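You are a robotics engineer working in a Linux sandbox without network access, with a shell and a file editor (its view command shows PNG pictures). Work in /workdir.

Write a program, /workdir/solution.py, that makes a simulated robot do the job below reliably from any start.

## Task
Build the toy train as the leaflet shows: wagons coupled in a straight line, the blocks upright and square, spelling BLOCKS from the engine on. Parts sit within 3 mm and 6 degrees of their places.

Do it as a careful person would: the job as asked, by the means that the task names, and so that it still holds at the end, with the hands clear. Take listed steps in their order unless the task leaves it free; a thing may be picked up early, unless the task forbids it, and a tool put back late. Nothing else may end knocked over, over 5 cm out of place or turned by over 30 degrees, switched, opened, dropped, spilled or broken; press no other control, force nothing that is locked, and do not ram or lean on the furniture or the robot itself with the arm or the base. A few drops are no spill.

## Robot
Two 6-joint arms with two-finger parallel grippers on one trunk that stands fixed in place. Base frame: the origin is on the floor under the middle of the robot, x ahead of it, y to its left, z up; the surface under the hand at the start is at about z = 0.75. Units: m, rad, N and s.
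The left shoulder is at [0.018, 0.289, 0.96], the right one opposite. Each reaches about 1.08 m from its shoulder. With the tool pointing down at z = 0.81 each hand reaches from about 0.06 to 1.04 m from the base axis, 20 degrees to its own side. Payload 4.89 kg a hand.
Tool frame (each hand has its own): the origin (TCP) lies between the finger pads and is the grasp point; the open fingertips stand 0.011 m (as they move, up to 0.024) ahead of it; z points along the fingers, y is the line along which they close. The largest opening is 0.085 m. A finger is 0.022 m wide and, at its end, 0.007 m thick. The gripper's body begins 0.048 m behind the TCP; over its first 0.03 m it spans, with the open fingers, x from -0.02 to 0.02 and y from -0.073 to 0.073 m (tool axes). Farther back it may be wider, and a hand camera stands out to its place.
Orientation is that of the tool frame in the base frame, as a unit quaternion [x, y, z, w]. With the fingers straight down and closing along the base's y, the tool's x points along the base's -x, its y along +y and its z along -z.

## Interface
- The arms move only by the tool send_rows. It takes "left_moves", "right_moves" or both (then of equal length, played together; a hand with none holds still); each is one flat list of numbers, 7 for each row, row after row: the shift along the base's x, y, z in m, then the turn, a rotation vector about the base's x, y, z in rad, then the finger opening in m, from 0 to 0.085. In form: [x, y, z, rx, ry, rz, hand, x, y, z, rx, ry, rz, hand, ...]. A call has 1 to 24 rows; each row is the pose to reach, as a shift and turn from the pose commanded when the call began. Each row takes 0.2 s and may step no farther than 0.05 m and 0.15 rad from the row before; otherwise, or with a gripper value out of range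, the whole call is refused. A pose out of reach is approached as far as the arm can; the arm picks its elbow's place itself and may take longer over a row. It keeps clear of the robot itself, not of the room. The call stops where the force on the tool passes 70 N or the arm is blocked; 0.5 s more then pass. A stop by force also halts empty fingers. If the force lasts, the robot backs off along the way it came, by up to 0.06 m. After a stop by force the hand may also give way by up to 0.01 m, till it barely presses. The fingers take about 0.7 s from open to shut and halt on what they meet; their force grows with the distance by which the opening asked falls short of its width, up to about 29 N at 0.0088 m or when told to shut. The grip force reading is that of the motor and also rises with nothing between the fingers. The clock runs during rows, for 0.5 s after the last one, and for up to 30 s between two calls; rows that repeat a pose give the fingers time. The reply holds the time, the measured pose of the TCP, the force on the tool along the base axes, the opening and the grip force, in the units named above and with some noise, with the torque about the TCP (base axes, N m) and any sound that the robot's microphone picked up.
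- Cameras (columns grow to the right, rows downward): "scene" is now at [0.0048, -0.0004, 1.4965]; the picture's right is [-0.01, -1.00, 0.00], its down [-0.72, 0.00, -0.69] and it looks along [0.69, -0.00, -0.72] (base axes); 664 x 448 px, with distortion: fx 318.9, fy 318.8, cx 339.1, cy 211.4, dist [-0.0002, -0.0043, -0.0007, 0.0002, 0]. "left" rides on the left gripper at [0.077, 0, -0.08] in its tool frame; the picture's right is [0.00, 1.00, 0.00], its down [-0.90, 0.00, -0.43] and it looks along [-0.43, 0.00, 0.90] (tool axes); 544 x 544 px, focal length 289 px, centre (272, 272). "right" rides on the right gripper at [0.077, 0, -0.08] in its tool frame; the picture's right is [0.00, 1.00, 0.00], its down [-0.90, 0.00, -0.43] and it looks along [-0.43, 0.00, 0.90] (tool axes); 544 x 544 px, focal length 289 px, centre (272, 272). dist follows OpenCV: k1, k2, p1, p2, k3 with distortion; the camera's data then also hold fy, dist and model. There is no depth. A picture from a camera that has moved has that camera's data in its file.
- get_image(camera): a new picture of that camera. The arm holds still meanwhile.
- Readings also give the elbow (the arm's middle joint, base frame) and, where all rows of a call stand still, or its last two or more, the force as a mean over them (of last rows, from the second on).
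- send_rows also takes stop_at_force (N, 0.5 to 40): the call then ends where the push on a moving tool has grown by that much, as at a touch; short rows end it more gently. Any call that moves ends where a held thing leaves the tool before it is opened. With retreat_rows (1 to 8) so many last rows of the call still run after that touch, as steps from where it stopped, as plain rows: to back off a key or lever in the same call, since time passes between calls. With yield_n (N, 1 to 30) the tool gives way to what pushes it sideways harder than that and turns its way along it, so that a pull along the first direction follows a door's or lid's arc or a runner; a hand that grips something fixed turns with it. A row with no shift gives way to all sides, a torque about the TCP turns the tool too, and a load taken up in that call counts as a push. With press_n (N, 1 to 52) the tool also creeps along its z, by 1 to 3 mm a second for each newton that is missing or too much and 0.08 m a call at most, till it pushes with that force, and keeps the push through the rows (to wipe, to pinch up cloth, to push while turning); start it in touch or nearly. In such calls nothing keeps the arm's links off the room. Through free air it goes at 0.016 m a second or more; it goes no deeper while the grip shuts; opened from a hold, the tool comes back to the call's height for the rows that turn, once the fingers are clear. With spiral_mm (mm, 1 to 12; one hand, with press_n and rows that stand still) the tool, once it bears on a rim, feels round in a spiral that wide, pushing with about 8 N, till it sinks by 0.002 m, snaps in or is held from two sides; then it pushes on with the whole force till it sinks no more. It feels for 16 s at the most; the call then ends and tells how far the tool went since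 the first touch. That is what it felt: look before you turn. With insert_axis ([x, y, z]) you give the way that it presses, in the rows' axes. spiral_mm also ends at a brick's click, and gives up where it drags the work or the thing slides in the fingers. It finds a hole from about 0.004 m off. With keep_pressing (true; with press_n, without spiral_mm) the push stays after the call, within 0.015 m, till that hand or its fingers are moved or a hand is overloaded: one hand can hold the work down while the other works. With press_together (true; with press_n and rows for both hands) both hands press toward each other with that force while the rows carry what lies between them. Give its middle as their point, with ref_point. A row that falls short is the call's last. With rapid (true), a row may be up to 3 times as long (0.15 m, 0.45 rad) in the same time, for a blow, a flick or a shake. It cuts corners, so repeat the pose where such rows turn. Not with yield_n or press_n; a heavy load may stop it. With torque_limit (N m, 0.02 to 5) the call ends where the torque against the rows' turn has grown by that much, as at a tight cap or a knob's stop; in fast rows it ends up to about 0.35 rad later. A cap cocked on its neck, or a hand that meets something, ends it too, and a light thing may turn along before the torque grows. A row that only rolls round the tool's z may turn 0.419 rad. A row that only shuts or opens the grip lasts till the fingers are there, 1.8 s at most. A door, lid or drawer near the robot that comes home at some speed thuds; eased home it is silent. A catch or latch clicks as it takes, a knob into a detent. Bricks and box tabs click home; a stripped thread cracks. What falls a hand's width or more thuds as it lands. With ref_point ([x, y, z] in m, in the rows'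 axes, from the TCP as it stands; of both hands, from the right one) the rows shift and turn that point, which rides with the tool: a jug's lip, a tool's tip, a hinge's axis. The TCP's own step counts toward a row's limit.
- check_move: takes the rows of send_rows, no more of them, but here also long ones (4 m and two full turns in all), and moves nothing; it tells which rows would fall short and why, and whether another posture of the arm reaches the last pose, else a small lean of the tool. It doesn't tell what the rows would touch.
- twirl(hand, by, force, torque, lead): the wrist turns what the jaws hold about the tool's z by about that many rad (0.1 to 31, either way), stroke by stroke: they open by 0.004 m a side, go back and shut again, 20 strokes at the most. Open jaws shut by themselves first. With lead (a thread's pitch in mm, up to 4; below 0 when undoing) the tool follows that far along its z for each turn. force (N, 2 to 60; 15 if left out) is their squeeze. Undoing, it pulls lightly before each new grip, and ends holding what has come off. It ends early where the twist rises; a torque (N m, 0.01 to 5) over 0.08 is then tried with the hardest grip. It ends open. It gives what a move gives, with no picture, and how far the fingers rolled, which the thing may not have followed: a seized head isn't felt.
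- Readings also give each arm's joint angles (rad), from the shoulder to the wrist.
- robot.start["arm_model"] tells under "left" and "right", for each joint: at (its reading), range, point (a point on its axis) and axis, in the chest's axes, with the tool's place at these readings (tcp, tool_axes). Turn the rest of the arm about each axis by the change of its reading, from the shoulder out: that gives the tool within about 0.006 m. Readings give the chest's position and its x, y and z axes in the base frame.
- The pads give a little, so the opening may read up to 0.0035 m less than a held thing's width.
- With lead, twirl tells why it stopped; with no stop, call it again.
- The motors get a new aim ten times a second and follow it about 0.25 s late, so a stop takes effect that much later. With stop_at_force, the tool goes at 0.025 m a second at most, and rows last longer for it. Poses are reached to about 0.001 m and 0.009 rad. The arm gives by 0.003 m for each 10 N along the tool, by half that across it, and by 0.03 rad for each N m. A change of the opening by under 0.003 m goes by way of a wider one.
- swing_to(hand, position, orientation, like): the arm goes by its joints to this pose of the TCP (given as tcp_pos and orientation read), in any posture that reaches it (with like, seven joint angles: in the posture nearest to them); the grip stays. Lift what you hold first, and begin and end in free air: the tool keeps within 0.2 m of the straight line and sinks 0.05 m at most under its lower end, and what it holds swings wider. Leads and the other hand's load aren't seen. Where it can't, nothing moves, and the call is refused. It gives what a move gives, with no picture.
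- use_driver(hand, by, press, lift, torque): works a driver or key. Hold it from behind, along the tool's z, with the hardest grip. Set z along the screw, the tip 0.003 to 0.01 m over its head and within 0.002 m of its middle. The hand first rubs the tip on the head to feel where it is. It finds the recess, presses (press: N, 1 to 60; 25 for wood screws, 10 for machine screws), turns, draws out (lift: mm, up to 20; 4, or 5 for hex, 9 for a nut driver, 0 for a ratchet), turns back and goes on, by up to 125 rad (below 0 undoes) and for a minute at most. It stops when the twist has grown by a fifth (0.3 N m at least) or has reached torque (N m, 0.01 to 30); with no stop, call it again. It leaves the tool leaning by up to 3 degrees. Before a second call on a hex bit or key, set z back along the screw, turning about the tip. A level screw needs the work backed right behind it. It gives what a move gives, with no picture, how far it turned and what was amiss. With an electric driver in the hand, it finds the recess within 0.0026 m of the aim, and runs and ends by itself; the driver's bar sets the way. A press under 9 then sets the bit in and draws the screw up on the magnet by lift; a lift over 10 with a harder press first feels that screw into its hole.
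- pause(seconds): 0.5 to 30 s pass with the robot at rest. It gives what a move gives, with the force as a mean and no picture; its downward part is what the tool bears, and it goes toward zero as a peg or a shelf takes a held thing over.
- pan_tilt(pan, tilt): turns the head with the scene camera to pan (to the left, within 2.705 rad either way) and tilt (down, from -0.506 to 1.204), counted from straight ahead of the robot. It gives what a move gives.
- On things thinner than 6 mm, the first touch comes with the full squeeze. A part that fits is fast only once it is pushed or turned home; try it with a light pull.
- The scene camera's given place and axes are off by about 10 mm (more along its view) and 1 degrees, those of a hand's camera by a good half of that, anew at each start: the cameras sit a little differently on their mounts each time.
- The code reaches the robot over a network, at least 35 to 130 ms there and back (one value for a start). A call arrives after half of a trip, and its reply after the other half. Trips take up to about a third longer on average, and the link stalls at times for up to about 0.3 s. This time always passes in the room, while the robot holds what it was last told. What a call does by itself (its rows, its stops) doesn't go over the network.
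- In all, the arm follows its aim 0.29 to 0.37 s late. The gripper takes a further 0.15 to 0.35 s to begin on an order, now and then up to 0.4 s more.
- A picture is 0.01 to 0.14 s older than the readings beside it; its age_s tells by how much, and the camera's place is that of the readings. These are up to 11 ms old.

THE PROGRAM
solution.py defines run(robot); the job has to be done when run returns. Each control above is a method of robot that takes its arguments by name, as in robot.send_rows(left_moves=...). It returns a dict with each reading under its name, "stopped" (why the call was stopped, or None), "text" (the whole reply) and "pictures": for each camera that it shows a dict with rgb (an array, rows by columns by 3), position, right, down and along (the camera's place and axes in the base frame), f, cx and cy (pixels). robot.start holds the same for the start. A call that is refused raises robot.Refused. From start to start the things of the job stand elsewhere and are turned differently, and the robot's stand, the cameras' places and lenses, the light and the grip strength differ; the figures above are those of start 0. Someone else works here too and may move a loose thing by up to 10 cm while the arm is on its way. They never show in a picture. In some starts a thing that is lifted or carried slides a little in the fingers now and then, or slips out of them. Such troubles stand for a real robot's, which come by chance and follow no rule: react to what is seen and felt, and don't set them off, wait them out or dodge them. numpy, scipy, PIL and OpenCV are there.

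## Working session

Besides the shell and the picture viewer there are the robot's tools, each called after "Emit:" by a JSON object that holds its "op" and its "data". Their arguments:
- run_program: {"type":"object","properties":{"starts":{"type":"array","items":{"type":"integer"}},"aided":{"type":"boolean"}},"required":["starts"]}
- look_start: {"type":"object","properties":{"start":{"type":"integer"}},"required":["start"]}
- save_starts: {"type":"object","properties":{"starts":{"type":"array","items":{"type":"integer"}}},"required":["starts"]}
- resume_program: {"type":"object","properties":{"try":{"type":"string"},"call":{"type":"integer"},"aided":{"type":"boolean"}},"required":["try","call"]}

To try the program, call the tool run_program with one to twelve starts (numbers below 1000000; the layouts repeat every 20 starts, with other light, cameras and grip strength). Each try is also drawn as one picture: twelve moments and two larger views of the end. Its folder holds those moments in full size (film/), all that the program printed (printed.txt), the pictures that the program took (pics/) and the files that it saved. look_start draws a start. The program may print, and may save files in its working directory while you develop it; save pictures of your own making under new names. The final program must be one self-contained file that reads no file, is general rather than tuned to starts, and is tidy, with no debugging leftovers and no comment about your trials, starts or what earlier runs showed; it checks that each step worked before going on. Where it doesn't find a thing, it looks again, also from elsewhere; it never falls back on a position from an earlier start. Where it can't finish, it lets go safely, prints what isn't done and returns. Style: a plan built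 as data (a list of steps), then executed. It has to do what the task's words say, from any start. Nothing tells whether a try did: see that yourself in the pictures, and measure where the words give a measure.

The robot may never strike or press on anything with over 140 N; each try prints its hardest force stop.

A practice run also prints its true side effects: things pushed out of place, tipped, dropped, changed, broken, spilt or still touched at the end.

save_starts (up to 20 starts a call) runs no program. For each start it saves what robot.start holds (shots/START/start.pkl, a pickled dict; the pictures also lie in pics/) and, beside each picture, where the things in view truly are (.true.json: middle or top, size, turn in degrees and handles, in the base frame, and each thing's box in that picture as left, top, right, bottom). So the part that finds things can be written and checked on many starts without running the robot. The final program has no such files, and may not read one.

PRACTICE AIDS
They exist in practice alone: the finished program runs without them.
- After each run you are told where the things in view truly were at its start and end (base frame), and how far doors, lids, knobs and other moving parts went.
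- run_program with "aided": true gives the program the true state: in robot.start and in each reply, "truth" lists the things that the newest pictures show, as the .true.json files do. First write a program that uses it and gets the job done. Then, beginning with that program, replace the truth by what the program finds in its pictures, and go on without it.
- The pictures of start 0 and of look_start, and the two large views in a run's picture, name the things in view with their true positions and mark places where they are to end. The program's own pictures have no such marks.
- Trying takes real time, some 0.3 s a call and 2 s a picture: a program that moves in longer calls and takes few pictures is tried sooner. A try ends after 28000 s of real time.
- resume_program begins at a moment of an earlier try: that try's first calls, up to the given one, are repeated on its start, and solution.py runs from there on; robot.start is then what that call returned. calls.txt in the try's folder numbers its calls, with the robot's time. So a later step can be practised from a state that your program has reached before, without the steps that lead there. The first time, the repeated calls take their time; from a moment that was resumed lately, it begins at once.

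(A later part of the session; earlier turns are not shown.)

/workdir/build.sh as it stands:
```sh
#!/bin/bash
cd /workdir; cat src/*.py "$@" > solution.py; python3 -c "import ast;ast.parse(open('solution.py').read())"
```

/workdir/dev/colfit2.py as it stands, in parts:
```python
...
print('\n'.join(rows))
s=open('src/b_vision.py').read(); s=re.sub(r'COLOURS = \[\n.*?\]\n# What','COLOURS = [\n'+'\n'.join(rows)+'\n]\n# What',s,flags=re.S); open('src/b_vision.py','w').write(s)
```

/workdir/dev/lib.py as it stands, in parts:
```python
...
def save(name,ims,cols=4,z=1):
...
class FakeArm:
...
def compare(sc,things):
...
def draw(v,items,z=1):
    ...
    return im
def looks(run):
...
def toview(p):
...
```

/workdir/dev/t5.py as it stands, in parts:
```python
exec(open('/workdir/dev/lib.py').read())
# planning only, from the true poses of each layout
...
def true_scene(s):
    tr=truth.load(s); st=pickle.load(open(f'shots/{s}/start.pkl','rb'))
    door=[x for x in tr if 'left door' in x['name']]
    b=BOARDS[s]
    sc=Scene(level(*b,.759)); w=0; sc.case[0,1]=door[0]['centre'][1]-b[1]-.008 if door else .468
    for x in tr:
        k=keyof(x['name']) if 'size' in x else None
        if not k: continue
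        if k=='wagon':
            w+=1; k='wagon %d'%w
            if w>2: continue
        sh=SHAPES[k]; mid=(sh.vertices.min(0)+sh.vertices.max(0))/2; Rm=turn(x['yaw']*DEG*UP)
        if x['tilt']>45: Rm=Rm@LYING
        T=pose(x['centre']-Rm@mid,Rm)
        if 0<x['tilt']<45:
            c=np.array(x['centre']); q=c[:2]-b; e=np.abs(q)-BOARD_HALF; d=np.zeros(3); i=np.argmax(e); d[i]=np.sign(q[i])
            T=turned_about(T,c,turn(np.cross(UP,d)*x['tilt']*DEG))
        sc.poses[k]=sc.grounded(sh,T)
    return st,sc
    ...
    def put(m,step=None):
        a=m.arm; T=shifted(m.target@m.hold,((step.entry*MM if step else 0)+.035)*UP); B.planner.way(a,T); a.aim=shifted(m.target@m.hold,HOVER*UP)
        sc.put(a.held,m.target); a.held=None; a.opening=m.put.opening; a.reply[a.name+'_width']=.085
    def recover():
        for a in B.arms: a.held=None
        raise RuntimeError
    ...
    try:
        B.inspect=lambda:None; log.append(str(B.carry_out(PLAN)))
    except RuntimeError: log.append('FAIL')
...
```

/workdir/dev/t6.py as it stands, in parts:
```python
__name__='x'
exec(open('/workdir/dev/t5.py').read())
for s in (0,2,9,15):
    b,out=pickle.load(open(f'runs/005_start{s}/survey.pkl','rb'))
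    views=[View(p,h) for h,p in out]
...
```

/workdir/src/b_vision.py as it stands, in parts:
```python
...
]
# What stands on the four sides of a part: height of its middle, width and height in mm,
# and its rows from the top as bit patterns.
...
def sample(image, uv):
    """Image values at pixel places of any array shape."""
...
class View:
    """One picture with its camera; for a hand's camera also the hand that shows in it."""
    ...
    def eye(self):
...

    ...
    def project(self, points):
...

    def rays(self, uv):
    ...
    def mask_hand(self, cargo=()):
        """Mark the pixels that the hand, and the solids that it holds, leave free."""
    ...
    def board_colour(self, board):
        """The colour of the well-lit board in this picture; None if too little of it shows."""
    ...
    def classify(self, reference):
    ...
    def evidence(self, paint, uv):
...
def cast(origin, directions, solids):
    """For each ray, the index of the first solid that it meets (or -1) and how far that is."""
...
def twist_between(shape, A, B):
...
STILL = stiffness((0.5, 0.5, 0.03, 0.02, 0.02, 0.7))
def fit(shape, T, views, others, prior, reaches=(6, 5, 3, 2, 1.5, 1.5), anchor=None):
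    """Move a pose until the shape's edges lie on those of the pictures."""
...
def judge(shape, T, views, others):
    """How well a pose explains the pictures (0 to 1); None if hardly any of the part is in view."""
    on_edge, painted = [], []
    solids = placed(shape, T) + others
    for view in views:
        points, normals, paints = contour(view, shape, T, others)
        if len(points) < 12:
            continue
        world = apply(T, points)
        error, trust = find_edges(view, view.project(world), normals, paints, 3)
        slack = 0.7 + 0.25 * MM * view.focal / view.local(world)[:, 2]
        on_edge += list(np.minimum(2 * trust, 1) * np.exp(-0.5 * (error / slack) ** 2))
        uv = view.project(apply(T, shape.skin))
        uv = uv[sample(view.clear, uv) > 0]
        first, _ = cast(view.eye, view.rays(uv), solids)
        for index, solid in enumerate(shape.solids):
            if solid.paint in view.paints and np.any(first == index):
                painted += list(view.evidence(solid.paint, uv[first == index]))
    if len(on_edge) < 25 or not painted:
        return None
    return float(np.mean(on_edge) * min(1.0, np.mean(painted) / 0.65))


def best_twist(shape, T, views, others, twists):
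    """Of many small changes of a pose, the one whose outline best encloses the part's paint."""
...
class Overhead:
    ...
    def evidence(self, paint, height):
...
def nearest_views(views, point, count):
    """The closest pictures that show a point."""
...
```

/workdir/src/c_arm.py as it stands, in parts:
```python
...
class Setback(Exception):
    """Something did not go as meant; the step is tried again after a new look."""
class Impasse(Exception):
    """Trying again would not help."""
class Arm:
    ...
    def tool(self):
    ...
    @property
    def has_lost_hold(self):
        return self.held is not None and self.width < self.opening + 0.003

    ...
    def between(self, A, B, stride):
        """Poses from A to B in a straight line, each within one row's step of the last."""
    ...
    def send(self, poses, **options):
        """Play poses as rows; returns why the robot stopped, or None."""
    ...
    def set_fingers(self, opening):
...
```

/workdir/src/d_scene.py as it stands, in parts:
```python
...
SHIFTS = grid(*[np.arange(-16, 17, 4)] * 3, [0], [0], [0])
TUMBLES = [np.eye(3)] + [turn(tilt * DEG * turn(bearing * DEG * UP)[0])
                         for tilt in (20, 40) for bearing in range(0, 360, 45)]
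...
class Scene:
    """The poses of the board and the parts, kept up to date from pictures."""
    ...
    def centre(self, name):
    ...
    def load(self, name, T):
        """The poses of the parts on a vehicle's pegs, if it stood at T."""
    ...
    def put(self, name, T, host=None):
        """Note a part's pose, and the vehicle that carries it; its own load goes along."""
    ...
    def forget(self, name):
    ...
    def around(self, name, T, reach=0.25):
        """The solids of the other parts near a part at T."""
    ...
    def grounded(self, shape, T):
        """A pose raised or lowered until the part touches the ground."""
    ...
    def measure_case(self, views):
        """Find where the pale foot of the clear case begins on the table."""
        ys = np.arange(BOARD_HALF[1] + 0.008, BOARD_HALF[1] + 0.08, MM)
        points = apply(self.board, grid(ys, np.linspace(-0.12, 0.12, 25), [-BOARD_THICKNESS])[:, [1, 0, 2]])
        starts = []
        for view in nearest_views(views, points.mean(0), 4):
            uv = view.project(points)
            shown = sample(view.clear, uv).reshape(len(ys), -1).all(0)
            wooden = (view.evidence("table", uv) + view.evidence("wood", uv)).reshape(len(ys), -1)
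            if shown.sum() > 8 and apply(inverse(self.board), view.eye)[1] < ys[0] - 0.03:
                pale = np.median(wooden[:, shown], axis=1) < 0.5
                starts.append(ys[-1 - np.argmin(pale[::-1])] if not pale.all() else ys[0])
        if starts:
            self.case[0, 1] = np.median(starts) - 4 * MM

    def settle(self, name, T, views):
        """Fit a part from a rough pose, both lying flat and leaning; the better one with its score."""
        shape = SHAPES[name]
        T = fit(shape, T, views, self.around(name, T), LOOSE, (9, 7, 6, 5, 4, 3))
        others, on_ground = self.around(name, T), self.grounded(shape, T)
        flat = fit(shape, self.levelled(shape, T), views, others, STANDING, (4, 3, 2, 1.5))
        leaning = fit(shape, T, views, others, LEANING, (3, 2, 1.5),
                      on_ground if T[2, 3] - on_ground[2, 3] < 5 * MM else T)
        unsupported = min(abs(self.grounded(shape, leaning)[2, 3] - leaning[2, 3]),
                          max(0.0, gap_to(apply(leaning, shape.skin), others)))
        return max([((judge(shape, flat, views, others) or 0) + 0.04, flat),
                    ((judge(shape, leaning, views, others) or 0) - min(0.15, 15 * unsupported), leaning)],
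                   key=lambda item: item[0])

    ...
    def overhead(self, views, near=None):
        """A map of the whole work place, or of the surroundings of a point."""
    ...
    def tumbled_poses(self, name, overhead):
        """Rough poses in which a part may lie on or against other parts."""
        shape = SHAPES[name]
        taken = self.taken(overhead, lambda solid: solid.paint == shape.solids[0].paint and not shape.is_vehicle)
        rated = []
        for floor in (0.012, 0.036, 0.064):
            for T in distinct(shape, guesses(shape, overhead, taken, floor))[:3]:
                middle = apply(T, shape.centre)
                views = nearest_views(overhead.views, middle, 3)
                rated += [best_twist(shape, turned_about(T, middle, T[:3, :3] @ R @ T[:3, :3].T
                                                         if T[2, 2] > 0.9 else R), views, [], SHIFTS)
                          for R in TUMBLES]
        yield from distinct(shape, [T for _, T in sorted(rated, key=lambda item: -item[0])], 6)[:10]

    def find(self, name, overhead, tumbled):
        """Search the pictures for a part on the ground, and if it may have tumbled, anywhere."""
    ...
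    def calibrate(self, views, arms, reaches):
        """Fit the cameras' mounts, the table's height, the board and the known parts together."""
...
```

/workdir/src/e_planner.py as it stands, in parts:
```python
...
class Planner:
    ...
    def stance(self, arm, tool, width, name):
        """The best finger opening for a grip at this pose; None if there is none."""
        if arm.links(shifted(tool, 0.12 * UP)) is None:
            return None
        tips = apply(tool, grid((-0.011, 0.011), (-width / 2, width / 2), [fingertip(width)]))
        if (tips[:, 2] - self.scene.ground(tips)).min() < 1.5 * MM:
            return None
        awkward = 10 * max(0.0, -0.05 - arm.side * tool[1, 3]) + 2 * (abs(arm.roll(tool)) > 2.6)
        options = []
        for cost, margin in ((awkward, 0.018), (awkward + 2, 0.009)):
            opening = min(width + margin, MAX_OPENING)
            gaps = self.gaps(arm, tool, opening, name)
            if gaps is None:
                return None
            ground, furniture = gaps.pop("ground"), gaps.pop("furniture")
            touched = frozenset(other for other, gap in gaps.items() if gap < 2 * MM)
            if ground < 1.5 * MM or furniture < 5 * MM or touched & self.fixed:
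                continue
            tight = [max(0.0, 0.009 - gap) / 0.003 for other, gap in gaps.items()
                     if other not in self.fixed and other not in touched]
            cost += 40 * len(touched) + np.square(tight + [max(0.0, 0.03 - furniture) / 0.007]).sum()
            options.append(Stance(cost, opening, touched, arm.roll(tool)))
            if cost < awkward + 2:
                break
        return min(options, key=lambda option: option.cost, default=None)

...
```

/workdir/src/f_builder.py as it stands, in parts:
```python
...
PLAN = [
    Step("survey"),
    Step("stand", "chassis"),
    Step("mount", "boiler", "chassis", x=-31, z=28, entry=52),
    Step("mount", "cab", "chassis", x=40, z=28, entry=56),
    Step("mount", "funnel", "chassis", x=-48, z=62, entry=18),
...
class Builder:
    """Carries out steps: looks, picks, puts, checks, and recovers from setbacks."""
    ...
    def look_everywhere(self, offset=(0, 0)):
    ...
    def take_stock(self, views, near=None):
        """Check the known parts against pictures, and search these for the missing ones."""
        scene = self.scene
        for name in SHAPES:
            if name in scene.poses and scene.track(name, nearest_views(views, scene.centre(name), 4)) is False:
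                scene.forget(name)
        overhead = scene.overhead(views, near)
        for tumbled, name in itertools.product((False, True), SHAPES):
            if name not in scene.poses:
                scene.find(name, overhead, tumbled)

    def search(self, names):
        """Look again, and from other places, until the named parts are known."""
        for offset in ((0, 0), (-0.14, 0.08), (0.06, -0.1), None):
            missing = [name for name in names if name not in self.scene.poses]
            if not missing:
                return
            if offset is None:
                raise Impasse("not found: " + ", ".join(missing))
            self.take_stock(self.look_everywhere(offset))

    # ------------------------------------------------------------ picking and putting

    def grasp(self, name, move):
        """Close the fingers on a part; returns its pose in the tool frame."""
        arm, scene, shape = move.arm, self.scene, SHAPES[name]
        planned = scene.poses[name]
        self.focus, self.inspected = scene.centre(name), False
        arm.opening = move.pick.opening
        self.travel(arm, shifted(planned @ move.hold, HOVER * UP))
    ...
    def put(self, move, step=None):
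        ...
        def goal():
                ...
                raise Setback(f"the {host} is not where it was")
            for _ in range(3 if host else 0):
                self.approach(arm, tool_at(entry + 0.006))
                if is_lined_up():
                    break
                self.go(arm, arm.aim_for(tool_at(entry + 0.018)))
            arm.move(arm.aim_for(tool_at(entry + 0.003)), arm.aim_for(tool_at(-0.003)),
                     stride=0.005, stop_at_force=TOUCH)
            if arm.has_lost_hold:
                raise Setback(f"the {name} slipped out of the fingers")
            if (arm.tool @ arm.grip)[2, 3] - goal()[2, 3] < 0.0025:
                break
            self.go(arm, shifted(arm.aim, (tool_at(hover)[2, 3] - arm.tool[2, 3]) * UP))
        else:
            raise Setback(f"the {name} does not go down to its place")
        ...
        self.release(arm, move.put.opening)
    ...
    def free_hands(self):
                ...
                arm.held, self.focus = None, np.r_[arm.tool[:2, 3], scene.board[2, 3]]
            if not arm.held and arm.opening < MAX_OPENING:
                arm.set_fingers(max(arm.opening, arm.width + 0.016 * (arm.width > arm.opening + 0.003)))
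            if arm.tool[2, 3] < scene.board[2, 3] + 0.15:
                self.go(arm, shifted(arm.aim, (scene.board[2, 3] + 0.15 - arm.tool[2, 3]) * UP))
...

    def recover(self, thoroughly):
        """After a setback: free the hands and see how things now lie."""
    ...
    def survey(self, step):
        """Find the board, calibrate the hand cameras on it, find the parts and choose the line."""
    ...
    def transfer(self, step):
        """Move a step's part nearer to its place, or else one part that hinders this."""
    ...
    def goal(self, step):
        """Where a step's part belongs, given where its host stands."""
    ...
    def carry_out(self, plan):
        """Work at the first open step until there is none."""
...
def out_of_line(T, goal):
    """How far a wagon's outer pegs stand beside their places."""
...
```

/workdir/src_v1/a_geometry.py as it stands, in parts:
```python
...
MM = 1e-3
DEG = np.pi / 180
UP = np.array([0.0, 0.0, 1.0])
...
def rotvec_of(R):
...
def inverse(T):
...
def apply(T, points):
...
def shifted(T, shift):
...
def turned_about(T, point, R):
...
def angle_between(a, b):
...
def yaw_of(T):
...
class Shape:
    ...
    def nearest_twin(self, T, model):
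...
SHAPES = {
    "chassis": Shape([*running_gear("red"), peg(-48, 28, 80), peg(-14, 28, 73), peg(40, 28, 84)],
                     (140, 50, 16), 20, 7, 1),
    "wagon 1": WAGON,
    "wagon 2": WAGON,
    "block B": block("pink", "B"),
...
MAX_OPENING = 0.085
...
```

```bash
cd /workdir && python3 - <<'E'
p='src/d_scene.py'; s=open(p).read()
a=s.index('                middle = apply(T, shape.centre)\n                views = nearest_views(overhead.views, middle, 3)'); b=s.index('        yield from distinct')
s=s[:a]+'''                views = nearest_views(overhead.views, apply(T, shape.centre), 3)
                rated += [best_twist(shape, T @ turned_about(np.eye(4), shape.centre, R), views, [], SHIFTS)
                          for R in TUMBLES]
'''+s[b:]
open(p,'w').write(s)
p='src/f_builder.py'; s=open(p).read()
s=s.replace('''        for tumbled, name in itertools.product((False, True), SHAPES):''','''        for tumbled, name in itertools.product((False, True) if near is None else (True,), SHAPES):''')
s=s.replace('''            if not arm.held and arm.opening < MAX_OPENING:
                arm.set_fingers(max(arm.opening, arm.width + 0.016 * (arm.width > arm.opening + 0.003)))
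''','''            if not arm.held and arm.is_squeezing:
                arm.set_fingers(arm.width + 0.016)
''')
s=s.replace("            if arm.has_lost_hold:\n                scene.forget","            if arm.held and not arm.is_squeezing:\n                scene.forget")
s=s.replace("            if arm.has_lost_hold:\n                raise","            if not arm.is_squeezing:\n                raise")
a=s.index('        for offset in ((0, 0), (-0.14'); b=s.index('    # ------------------------------------------------------------ picking')
s=s[:a]+'''        offsets = [(0, 0), (-0.14, 0.08), (0.06, -0.1)]
        while missing := [name for name in names if name not in self.scene.poses]:
            if not offsets:
                raise Impasse("not found: " + ", ".join(missing))
            self.take_stock(self.look_everywhere(offsets.pop(0)))

'''+s[b:]
open(p,'w').write(s)
p='src/c_arm.py'; s=open(p).read()
s=s.replace('''    def has_lost_hold(self):
        return self.held is not None and self.width < self.opening + 0.003''','''    def is_squeezing(self):
        return self.width > self.opening + 0.003''')
open(p,'w').write(s)

p='dev/t5.py'; s=open(p).read()
s=s.replace("sc.put(a.held,m.target); a.held=None","sc.put(a.held,m.target,step.host if step and step.action=='mount' else None); a.held=None")
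s=s.replace("def recover():","def recover(**k):").replace("-b[1]-.008 if door else .468","-b[1]-.015 if door else .461")
s=s.replace("B.inspect=lambda:None; log.append(str(B.carry_out(PLAN)))","""B.inspect=lambda st:setattr(B,'inspected',True); B.carry_out(PLAN)
        for st in PLAN[-2:]:
            m=B.planner.transfer(st.part,sc.poses[st.part],[(0,shifted(B.goal(st),(.003,0,0)))],{}); log.append('slide %s'%(m and '%.1f'%m.cost))""")
open(p,'w').write(s)
E
cat > dev/x_log.py <<'E'


import pickle, time, traceback
np.set_printoptions(suppress=True, linewidth=200)
LOGF = open('log.txt', 'w'); PICS = []; SCORES = []
def log(*a): print(*a, file=LOGF, flush=True)
_judge = judge
def judge(*a):
    r = _judge(*a); SCORES.append(r and round(r, 2)); return r
def wrap(cls, name, before=None, after=None):
    f = getattr(cls, name)
    def g(self, *a, **k):
        c = before(self, *a, **k) if before else None
        r = f(self, *a, **k)
        if after: after(self, r, c, *a, **k)
        return r
    setattr(cls, name, g)
def _send(s, r, c, poses, **o):
    F = np.array(s.reply[s.name + '_contact_force'])
    if r or abs(F).max() > 3: log('   send', s.name, 't=%.0f' % s.reply['time'], 'z %.4f' % s.tool[2, 3], 'F', F, 'w', s.width, (r or '')[:75])
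wrap(Arm, 'send', after=_send)
wrap(Arm, 'set_fingers', after=lambda s, r, c, o: log('   fingers %.4f -> %.4f' % (o, s.width), s.reply[s.name + '_contact_force']))
wrap(Scene, 'track', lambda s, n, v: (SCORES.clear(), s.poses[n])[1], lambda s, r, c, n, v: v and log('   track', n, r, SCORES, twist_between(SHAPES[n], c, s.poses[n]).round(1), len(v)))
wrap(Scene, 'find', lambda s, *a: (SCORES.clear(), time.process_time())[1], lambda s, r, c, n, o, t: log('   find', n, t, '%.0fs' % (time.process_time() - c), len(SCORES), max([x or 0 for x in SCORES] + [0]), n in s.poses and (s.centre(n).round(4).tolist(), round(yaw_of(s.poses[n]) / DEG, 1), s.poses[n][2, :3].round(2).tolist())))
def _grip(s, r, c, arm, view):
    log('   grip', arm.held, SCORES, twist_between(SHAPES[arm.held], c, arm.grip).round(1), 'w', arm.width)
wrap(Builder, 'measure_grip', lambda s, arm, view: (SCORES.clear(), arm.grip)[1], _grip)
def _look(s, v, c, arm):
    PICS.append(dict(image=np.uint8(v.image), given=v.given, pose=v.pose, hand=v.hand, width=arm.width, held=arm.held, grip=arm.grip, poses=dict(s.scene.poses), board=s.scene.board, seats=dict(s.scene.seats), case=s.scene.case, colour=arm.colour, line=s.planner.line, focus=s.focus))
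    log('  look %d' % (len(PICS) - 1), arm.name, 't=%.0f' % arm.reply['time'], 'aim-tool', ((arm.aim - arm.tool)[:3, 3] / MM).round(1), 'bias', (arm.bias[:3, 3] / MM).round(1))
    p = PICS[-1]; p['image'] = cv2.imencode('.png', p['image'])[1]
    pickle.dump(p, open('looks.pkl', 'ab')); p['image'] = None
wrap(Builder, 'look', after=_look)
def _pick(s, n, m):
    log('PICK', n, m.arm.name, 'cost %.1f' % m.cost, 'arrives' if m.arrives else 'STAGE %s' % m.target[:3, 3].round(3), 'tilts %.0f %.0f' % (angle_between((s.scene.poses[n] @ m.hold)[:3, 2], -UP) / DEG, angle_between((m.target @ m.hold)[:3, 2], -UP) / DEG), 'at', s.scene.centre(n).round(4))
wrap(Builder, 'grasp', _pick, lambda s, r, c, n, m: log('   grasped off', twist_between(SHAPES[n], inverse(m.hold), inverse(m.arm.tool) @ SHAPES[n].nearest_twin(s.scene.poses[n], m.arm.tool @ r)).round(1)))
wrap(Builder, 'approach', after=lambda s, r, c, a, T: log('   approach err', ((a.tool - T)[:3, 3] / MM).round(1), (rotvec_of(a.tool[:3, :3] @ T[:3, :3].T) / DEG).round(1)))
wrap(Builder, 'put', lambda s, m, st=None: log(' PUT'))
wrap(Builder, 'release', lambda s, a, o: a.held and log('   release; off', twist_between(SHAPES[a.held], s.scene.poses[a.held], a.tool @ a.grip).round(1)))
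wrap(Builder, 'recover', lambda s, **k: log('RECOVER', k))
wrap(Builder, 'inspect', lambda s, st: log('INSPECT'), lambda s, r, c, st: log('   out of line', [(t.part, round(out_of_line(s.scene.poses[t.part], s.goal(t)) / MM, 1)) for t in PLAN[-2:] if t.part in s.scene.poses and 'chassis' in s.scene.poses]))
wrap(Builder, 'straighten', lambda s, st: log('STRAIGHTEN', st.part))
_print = print
def print(*a, **k):
    _print(*a, **k)
    if 'file' not in k: _print('!!', *a, file=LOGF, flush=True)
_run = run
def run(robot):
    t = time.process_time()
    try: _run(robot)
    finally: log('cpu', time.process_time() - t)
E
cat > dev/x_drop.py <<'E'

# practice only: let carried parts go at random to exercise the recovery
RNG = np.random.default_rng(int(time.time())); DROPS = Counter()
_travel = Builder.travel
def travel(self, arm, T):
    if not arm.held or DROPS[arm.held] >= 1 or RNG.random() > 0.6: return _travel(self, arm, T)
    DROPS[arm.held] += 1
    way = self.planner.way(arm, T)
    poses = [P for A, B in zip((arm.aim, *way), way) for P in (*arm.between(A, B, 0.03), B)]
    k = max(0, len(poses) - int(RNG.integers(1, 9)))
    poses += [poses[-1]] * 3
    lead = max(0, k - 6)
    arm.send(poses[:lead])
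    chunk = poses[lead:k + 4]; w = arm.width
    rows = [np.r_[P[:3, 3] - arm.aim[:3, 3], rotvec_of(P[:3, :3] @ arm.aim[:3, :3].T), arm.opening if lead + i < k else w + 0.006] for i, P in enumerate(chunk)]
    arm.reply = self.robot.send_rows(**{arm.name + '_moves': np.ravel(rows).tolist()})
    arm.aim = arm.tool if arm.reply['stopped'] else chunk[-1]
    arm.set_fingers(arm.opening)
    raise Setback('practice drop of ' + arm.held)
Builder.travel = travel
E
export OMP_NUM_THREADS=1 OPENBLAS_NUM_THREADS=1; (python3 dev/t5.py 0 1 2 3 4 5 6 7 8 9 > /tmp/a.txt 2>&1 & python3 dev/t5.py 10 11 12 13 14 15 16 17 18 19 > /tmp/b.txt 2>&1; wait); cat /tmp/a.txt /tmp/b.txt | python3 dev/f.py
```

```text
0 14 line [0.68 0.19] 18s *funnel:l 1 1:l 8(30,30) K:r 20(45,45) slide 0.0 slide 0.0
1 14 line [0.59 0.22] 13s *roof:l 5(15,15) *K:r 1 *B:r 1 slide 0.0 slide 0.0
2 14 line [0.68 0.25] 9s *boiler:l 1 *K:l 1 slide 0.6 slide 0.0
3 14 line [0.64 0.02] 8s *L:r 1 C:l 13(8,8) slide 0.1 slide 0.0
4 14 line [0.58 0.19] 10s *boiler:l 1 *2:l 3 slide 0.1 slide 0.0
5 14 line [0.59 0.19] 13s boiler:l 8 *B:r 1 *O:r 1 slide 0.1 slide 0.0
6 14 line [0.55 0.18] 11s *roof:l 2(7,7) boiler:l 9(8,8) cab:l 10(15,15) *C:l 1 slide 0.1 slide 0.0
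7 14 line [0.59 0.18] 7s *L:l 1 slide 0.1 slide 0.0
8 14 line [0.68 0.2 ] 10s *funnel:l 1 *cab:l 1 boiler:l 9(15,15) dome:l 12(30,30) roof:l 11 slide 0.0 slide 0.0
9 14 line [0.59 0.18] 11s funnel:l 10(15,15) *B:r 2 slide 0.0 slide 0.0
10 14 line [0.56 0.18] 23s funnel:l 21(30,30) *O:r 2 C:l 7 slide 0.1 slide 0.0
11 14 line [0.64 0.09] 8s *2:l 3 cab:l 14(15,15) slide 0.1 slide 0.0
12 14 line [ 0.68 -0.01] 9s roof:l 17(8,8) *O:r 2 *S:r 2 C:r 10(30,30) slide 0.1 slide 0.0
13 14 line [0.59 0.19] 9s boiler:l 22(30,30) *S:r 2 slide 0.1 slide 0.0
14 14 line [0.57 0.18] 12s *1:l 1 funnel:l 7(15,15) dome:l 14(15,15) *L:r 2 slide 0.1 slide 0.0
15 14 line [0.6  0.17] 13s roof:l 36(15,15) *S:r 2 slide 0.1 slide 0.0
16 14 line [0.56 0.19] 11s *dome:l 1 funnel:l 21(45,45) slide 0.1 slide 0.0
17 14 line [0.53 0.18] 10s *cab:l 4(7,7) *C:r 2 slide 0.1 slide 0.0
18 14 line [0.65 0.18] 8s slide 0.0 slide 0.0
19 14 line [0.51 0.19] 8s *L:l 1 *cab:l 2 slide 0.1 slide 0.0
```

```bash
cd /workdir && export OMP_NUM_THREADS=1 OPENBLAS_NUM_THREADS=1 && sed -i 's/np.median(starts) - 4 \* MM/np.median(starts)/' src/d_scene.py && sed -i 's/max(0.0, 0.03 - furniture) \/ 0.007/max(0.0, 0.034 - furniture) \/ 0.007/' src/e_planner.py && sed -i 's/-b\[1\]-.015 if door else .461/-b[1]-.013 if door else .461/' dev/t5.py && cat > dev/t3.py <<'E'
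exec(open('/workdir/dev/lib.py').read())
SC=[]; _j=judge
def judge(*a):
    r=_j(*a); SC.append(r or 0); return r
for s in map(int,sys.argv[1:]):
    b,out=pickle.load(open(f'runs/005_start{s}/survey.pkl','rb'))
    views=[View(p,h) for h,p in out]; t=time.time()
    for v in views: v.classify(v.board_colour(b))
    sc=Scene(b); arms=[FakeArm('left'),FakeArm('right')]
    sc.calibrate(views,arms,(24,20,14,10,6,4,3,2))
    oh=sc.overhead(views)
    for n in SHAPES:
        t0=time.time(); SC.clear(); sc.find(n,oh,False); print(n,round(max(SC),2),'%.1fs'%(time.time()-t0),end='; ')
    print(); sc.calibrate(views,arms,(3,2,1.5))
    print([x for x in compare(sc,truth.load(s)) if '!!' in x or 'MISS' in x])
    # false finds: search for a second copy of each part
    for n in list(SHAPES):
        if n=='wagon 2': continue
        SHAPES['x']=SHAPES[n]; t0=time.time(); SC.clear(); sc.find('x',oh,True); print(n,'FOUND'*('x' in sc.poses),round(max(SC+[0]),2),'%.0fs'%(time.time()-t0),end='; ',flush=True); sc.forget('x'); del SHAPES['x']
    print()
E
(python3 dev/t3.py 0 9 > /tmp/a.txt 2>&1 & python3 dev/t3.py 2 15 > /tmp/b.txt 2>&1; wait); cat /tmp/a.txt /tmp/b.txt
```

```text
Still running in the background as job /tmp/bash_jobs.1000/874b1fdb49d5 (pid 2978).
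```

```bash
cd /workdir; cat /tmp/bash_jobs.1000/874b1fdb49d5/rc 2>/dev/null; ps aux | grep "t3.py" | grep -v grep; cat /tmp/a.txt; echo; cat /tmp/b.txt; grep -n "0.034 - furniture" src/e_planner.py; grep -n "np.median(starts)" src/d_scene.py
```

```text
0
chassis 0.91 5.7s; wagon 1 0.9 5.7s; wagon 2 0.88 6.2s; block B 0.91 1.5s; block L 0.86 1.7s; block O 0.95 0.7s; block C 0.88 1.6s; block K 0.7 3.8s; block S 0.9 1.8s; cab 0.88 2.6s; boiler 0.85 1.7s; roof 0.92 1.7s; funnel 0.87 1.5s; dome 0.88 1.4s; 
[]
chassis  0.93 48s; wagon 1  0.89 50s; block B  0.96 14s; block L  0.88 14s; block O  0.94 9s; block C FOUND 0.64 7s; block K  0.93 14s; block S  0.92 12s; cab  0.33 30s; boiler  0.86 20s; roof  0.42 19s; funnel  0.42 18s; dome FOUND 0.65 9s; 
chassis 0.9 5.4s; wagon 1 0.86 5.5s; wagon 2 0.85 5.4s; block B 0.9 1.6s; block L 0.91 1.7s; block O 0.92 1.0s; block C 0.77 1.4s; block K 0.83 1.6s; block S 0.85 1.7s; cab 0.87 1.9s; boiler 0.78 1.8s; roof 0.86 1.5s; funnel 0.73 1.4s; dome 0.81 1.3s; 
[]
chassis  0.92 51s; wagon 1  0.88 45s; block B  0.98 15s; block L  0.94 12s; block O  0.38 11s; block C FOUND 0.72 5s; block K  0.91 15s; block S  0.85 13s; cab  0.88 22s; boiler FOUND 0.74 17s; roof  0.46 15s; funnel  0.74 18s; dome FOUND 0.5 9s; 

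chassis 0.9 6.0s; wagon 1 0.88 5.9s; wagon 2 0.82 5.6s; block B 0.73 0.9s; block L 0.89 1.8s; block O 0.85 1.7s; block C 0.83 1.6s; block K 0.92 2.0s; block S 0.84 1.7s; cab 0.93 2.4s; boiler 0.85 1.9s; roof 0.8 1.5s; funnel 0.82 1.5s; dome 0.91 1.3s; 
[]
chassis  0.89 48s; wagon 1  0.89 51s; block B  0.87 9s; block L  0.93 11s; block O  0.24 13s; block C FOUND 0.55 8s; block K  0.95 18s; block S  0.88 19s; cab  0.14 23s; boiler  0.39 24s; roof FOUND 0.63 19s; funnel  0.49 22s; dome FOUND 0.62 12s; 
chassis 0.91 5.5s; wagon 1 0.88 5.4s; wagon 2 0.86 5.7s; block B 0.85 1.2s; block L 0.9 1.8s; block O 0.9 1.6s; block C 0.86 1.7s; block K 0.83 1.9s; block S 0.9 2.2s; cab 0.87 2.4s; boiler 0.87 1.6s; roof 0.87 1.4s; funnel 0.82 1.2s; dome 0.92 1.2s; 
[]
chassis  0.91 45s; wagon 1  0.9 49s; block B  0.93 14s; block L  0.95 16s; block O  0.94 12s; block C FOUND 0.52 8s; block K  0.9 18s; block S  0.92 18s; cab  0.92 17s; boiler FOUND 0.85 18s; roof  0.6 15s; funnel  0.51 17s; dome FOUND 0.59 10s; 
100:            cost += 40 * len(touched) + np.square(tight + [max(0.0, 0.034 - furniture) / 0.007]).sum()
130:            self.case[0, 1] = np.median(starts)
```

```bash
cd /workdir && export OMP_NUM_THREADS=1 OPENBLAS_NUM_THREADS=1 && cat > dev/t9.py <<'E'
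exec(open('/workdir/dev/lib.py').read())
SC=[]; _j=judge
def judge(*a):
    r=_j(*a); SC.append(r or 0); return r
ims=[]
for s in map(int,sys.argv[2:]):
    f=f'dev/scene{s}.pkl'
    b,out=pickle.load(open(f'runs/005_start{s}/survey.pkl','rb'))
    views=[View(p,h) for h,p in out]
    for v in views: v.classify(v.board_colour(b))
    sc=Scene(b); arms=[FakeArm('left'),FakeArm('right')]
    if os.path.exists(f):
        sc.board,sc.poses,ps=pickle.load(open(f,'rb'))
        for v,P in zip(views,ps): v.pose=P; v.mask_hand()
    else:
        sc.calibrate(views,arms,(24,20,14,10,6,4,3,2)); oh=sc.overhead(views)
        for n in SHAPES: sc.find(n,oh,False)
        sc.calibrate(views,arms,(3,2,1.5)); pickle.dump((sc.board,sc.poses,[v.pose for v in views]),open(f,'wb'))
    sc.measure_case(views); oh=sc.overhead(views)
    for n in ('block C','boiler','roof','dome','funnel','block O'):
        SHAPES['x']=SHAPES[n]; SC.clear(); sc.find('x',oh,True)
        if 'x' in sc.poses:
            T=sc.poses['x']; c=sc.centre('x'); vs=nearest_views(views,c,5); j=_j(SHAPES[n],T,vs,sc.around('x',T))
            print(s,n,j and round(j,2),c.round(3),T[2,:3].round(2),len(vs),'lift %.1f'%((T[2,3]-sc.grounded(SHAPES[n],T)[2,3])/MM),flush=True)
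            v=vs[0]; im=draw(v,[(SHAPES[n],T)],3); u=(v.project(c)*3).astype(int)
            im=np.pad(im,((120,120),(120,120),(0,0)))[u[1]:u[1]+240,u[0]:u[0]+240].copy(); cv2.putText(im,f'{s} {n}',(5,20),0,.6,(255,255,0),2); ims.append(im)
        sc.forget('x'); del SHAPES['x']
if ims: save(sys.argv[1],ims,6)
E
(python3 dev/t9.py m1 0 9 > /tmp/a.txt 2>&1 & python3 dev/t9.py m2 2 15 > /tmp/b.txt 2>&1; wait); cat /tmp/a.txt /tmp/b.txt; python3 -c "
import cv2,numpy as np
cv2.imwrite('pics/m.png',np.vstack([cv2.imread('pics/m1.png'),cv2.imread('pics/m2.png')]))"
```

```text
0 block C 0.65 [ 0.685 -0.678  0.775] [0.43 0.06 0.9 ] 1 lift -0.1
0 roof 0.45 [1.058 0.486 0.776] [0. 1. 0.] 1 lift -0.0
0 dome None [ 0.699 -0.649  0.762] [ 1. -0.  0.] 1 lift 0.2
9 block C 0.72 [ 0.583 -0.62   0.774] [ 0.46 -0.89 -0.02] 1 lift -0.1
9 boiler 0.66 [ 0.979 -0.639  0.855] [-0.09  0.99  0.05] 1 lift 83.2
9 dome 0.49 [ 0.58  -0.587  0.761] [ 0. -0. -1.] 1 lift 0.0
2 block C 0.5 [ 0.583 -0.678  0.775] [0.39 0.12 0.92] 2 lift -0.4
2 dome 0.62 [ 0.6   -0.651  0.762] [1. 0. 0.] 3 lift 0.1
15 block C 0.45 [ 0.533 -0.777  0.776] [0.34 0.2  0.92] 2 lift -0.3
15 boiler 0.78 [ 0.277 -0.493  0.861] [0.67 0.1  0.73] 1 lift 77.0
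15 dome 0.57 [ 0.55  -0.751  0.762] [ 1.  0. -0.] 3 lift 0.1
```

View /workdir/pics/m.png

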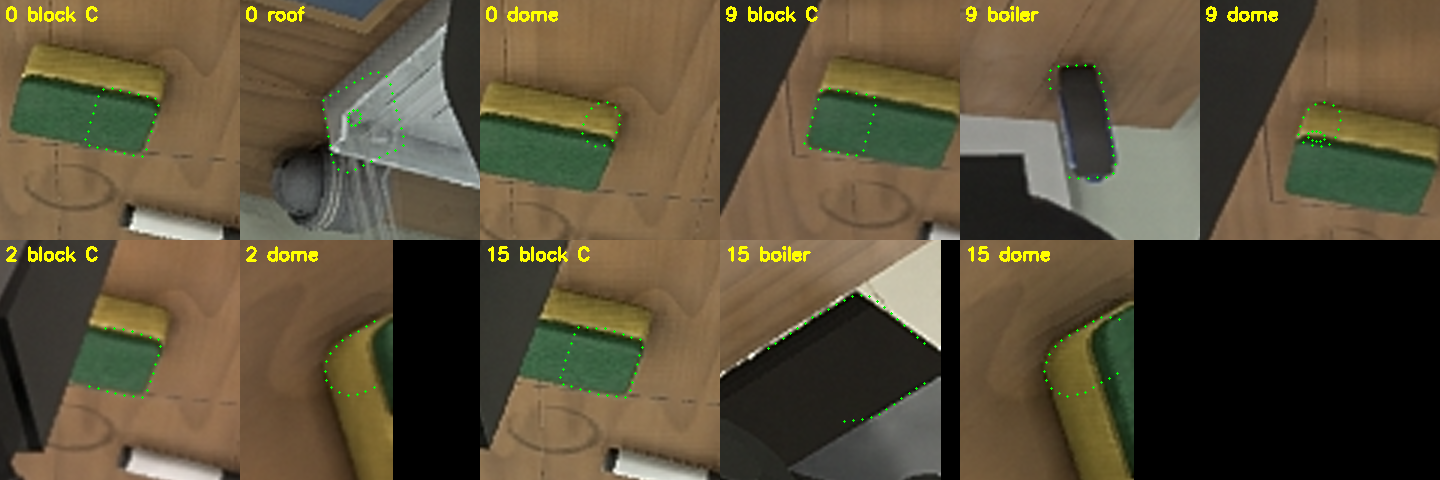

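```bash
cd /workdir && export OMP_NUM_THREADS=1 OPENBLAS_NUM_THREADS=1 && python3 - <<'E'
p='src/b_vision.py'; s=open(p).read()
s=s.replace('''    on_edge, painted = [], []
''','''    on_edge, painted, spilt = [], [], 0
''')
s=s.replace('''        uv = view.project(apply(T, shape.skin))
        uv = uv[sample(view.clear, uv) > 0]
''','''        if shape.solids[0].paint in VIVID:
            beyond = (view.project(world) + 4 * normals)[paints != "hole"]
            unknown = cast(view.eye, view.rays(beyond), solids)[0] < 0
            spilt += np.sum(unknown & (view.evidence(shape.solids[0].paint, beyond) > 0.6))
        uv = view.project(apply(T, shape.skin))
        uv = uv[sample(view.clear, uv) > 0]
''')
s=s.replace("return float(np.mean(on_edge) * min(1.0, np.mean(painted) / 0.65))","return float(np.mean(on_edge) * min(1.0, np.mean(painted) / 0.65) * max(0.0, 1 - 2 * spilt / len(on_edge)))")
s=s.replace('''# What stands on the four sides''','''VIVID = ("red", "pink", "orange", "yellow", "green", "blue", "purple")
# What stands on the four sides''')
open(p,'w').write(s)
p='src/d_scene.py'; s=open(p).read()
s=s.replace("- min(0.15, 15 * unsupported), leaning)","- 15 * unsupported, leaning)")
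open(p,'w').write(s)
E
cat > dev/t10.py <<'E'
exec(open('/workdir/dev/lib.py').read())
# scores of the known parts in logged looks, with and without the spill term
from collections import defaultdict
D=defaultdict(list); V=VIVID
for run in sys.argv[1:]:
  for i,p in enumerate(looks(run)):
    if i<13 or i%2: continue
    v=toview(p); sc=Scene(p['board']); sc.poses=dict(p['poses'])
    for n,T in p['poses'].items():
        sh=SHAPES[n]
        if sh.solids[0].paint not in V or np.linalg.norm(sc.centre(n)-v.eye)>.35: continue
        o=sc.around(n,T); T=fit(sh,T,[v],o,STILL,(4,2)); VIVID=(); a=judge(sh,T,[v],o); VIVID=V
        if a and a>.6: D[n].append(judge(sh,T,[v],o)/a)
for k,x in D.items(): print(k,len(x),np.percentile(x,[0,2,10,50]).round(2))
E
(python3 dev/t10.py 009_start0 009_start14 009_start12 > /tmp/a.txt 2>&1 & timeout 500 python3 dev/t9.py m2 9 2 > /tmp/b.txt 2>&1; wait); cat /tmp/a.txt /tmp/b.txt
```

```text
block C 54 [1. 1. 1. 1.]
dome 24 [1. 1. 1. 1.]
cab 41 [1. 1. 1. 1.]
block B 48 [0.94 1.   1.   1.  ]
block O 65 [0.96 1.   1.   1.  ]
block K 53 [1. 1. 1. 1.]
block S 53 [1. 1. 1. 1.]
block L 55 [1. 1. 1. 1.]
```

```bash
cd /workdir && ./build.sh dev/x_log.py dev/x_drop.py && python3 -c "import ast;ast.parse(open('solution.py').read())"
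```

```text
(no output)
```

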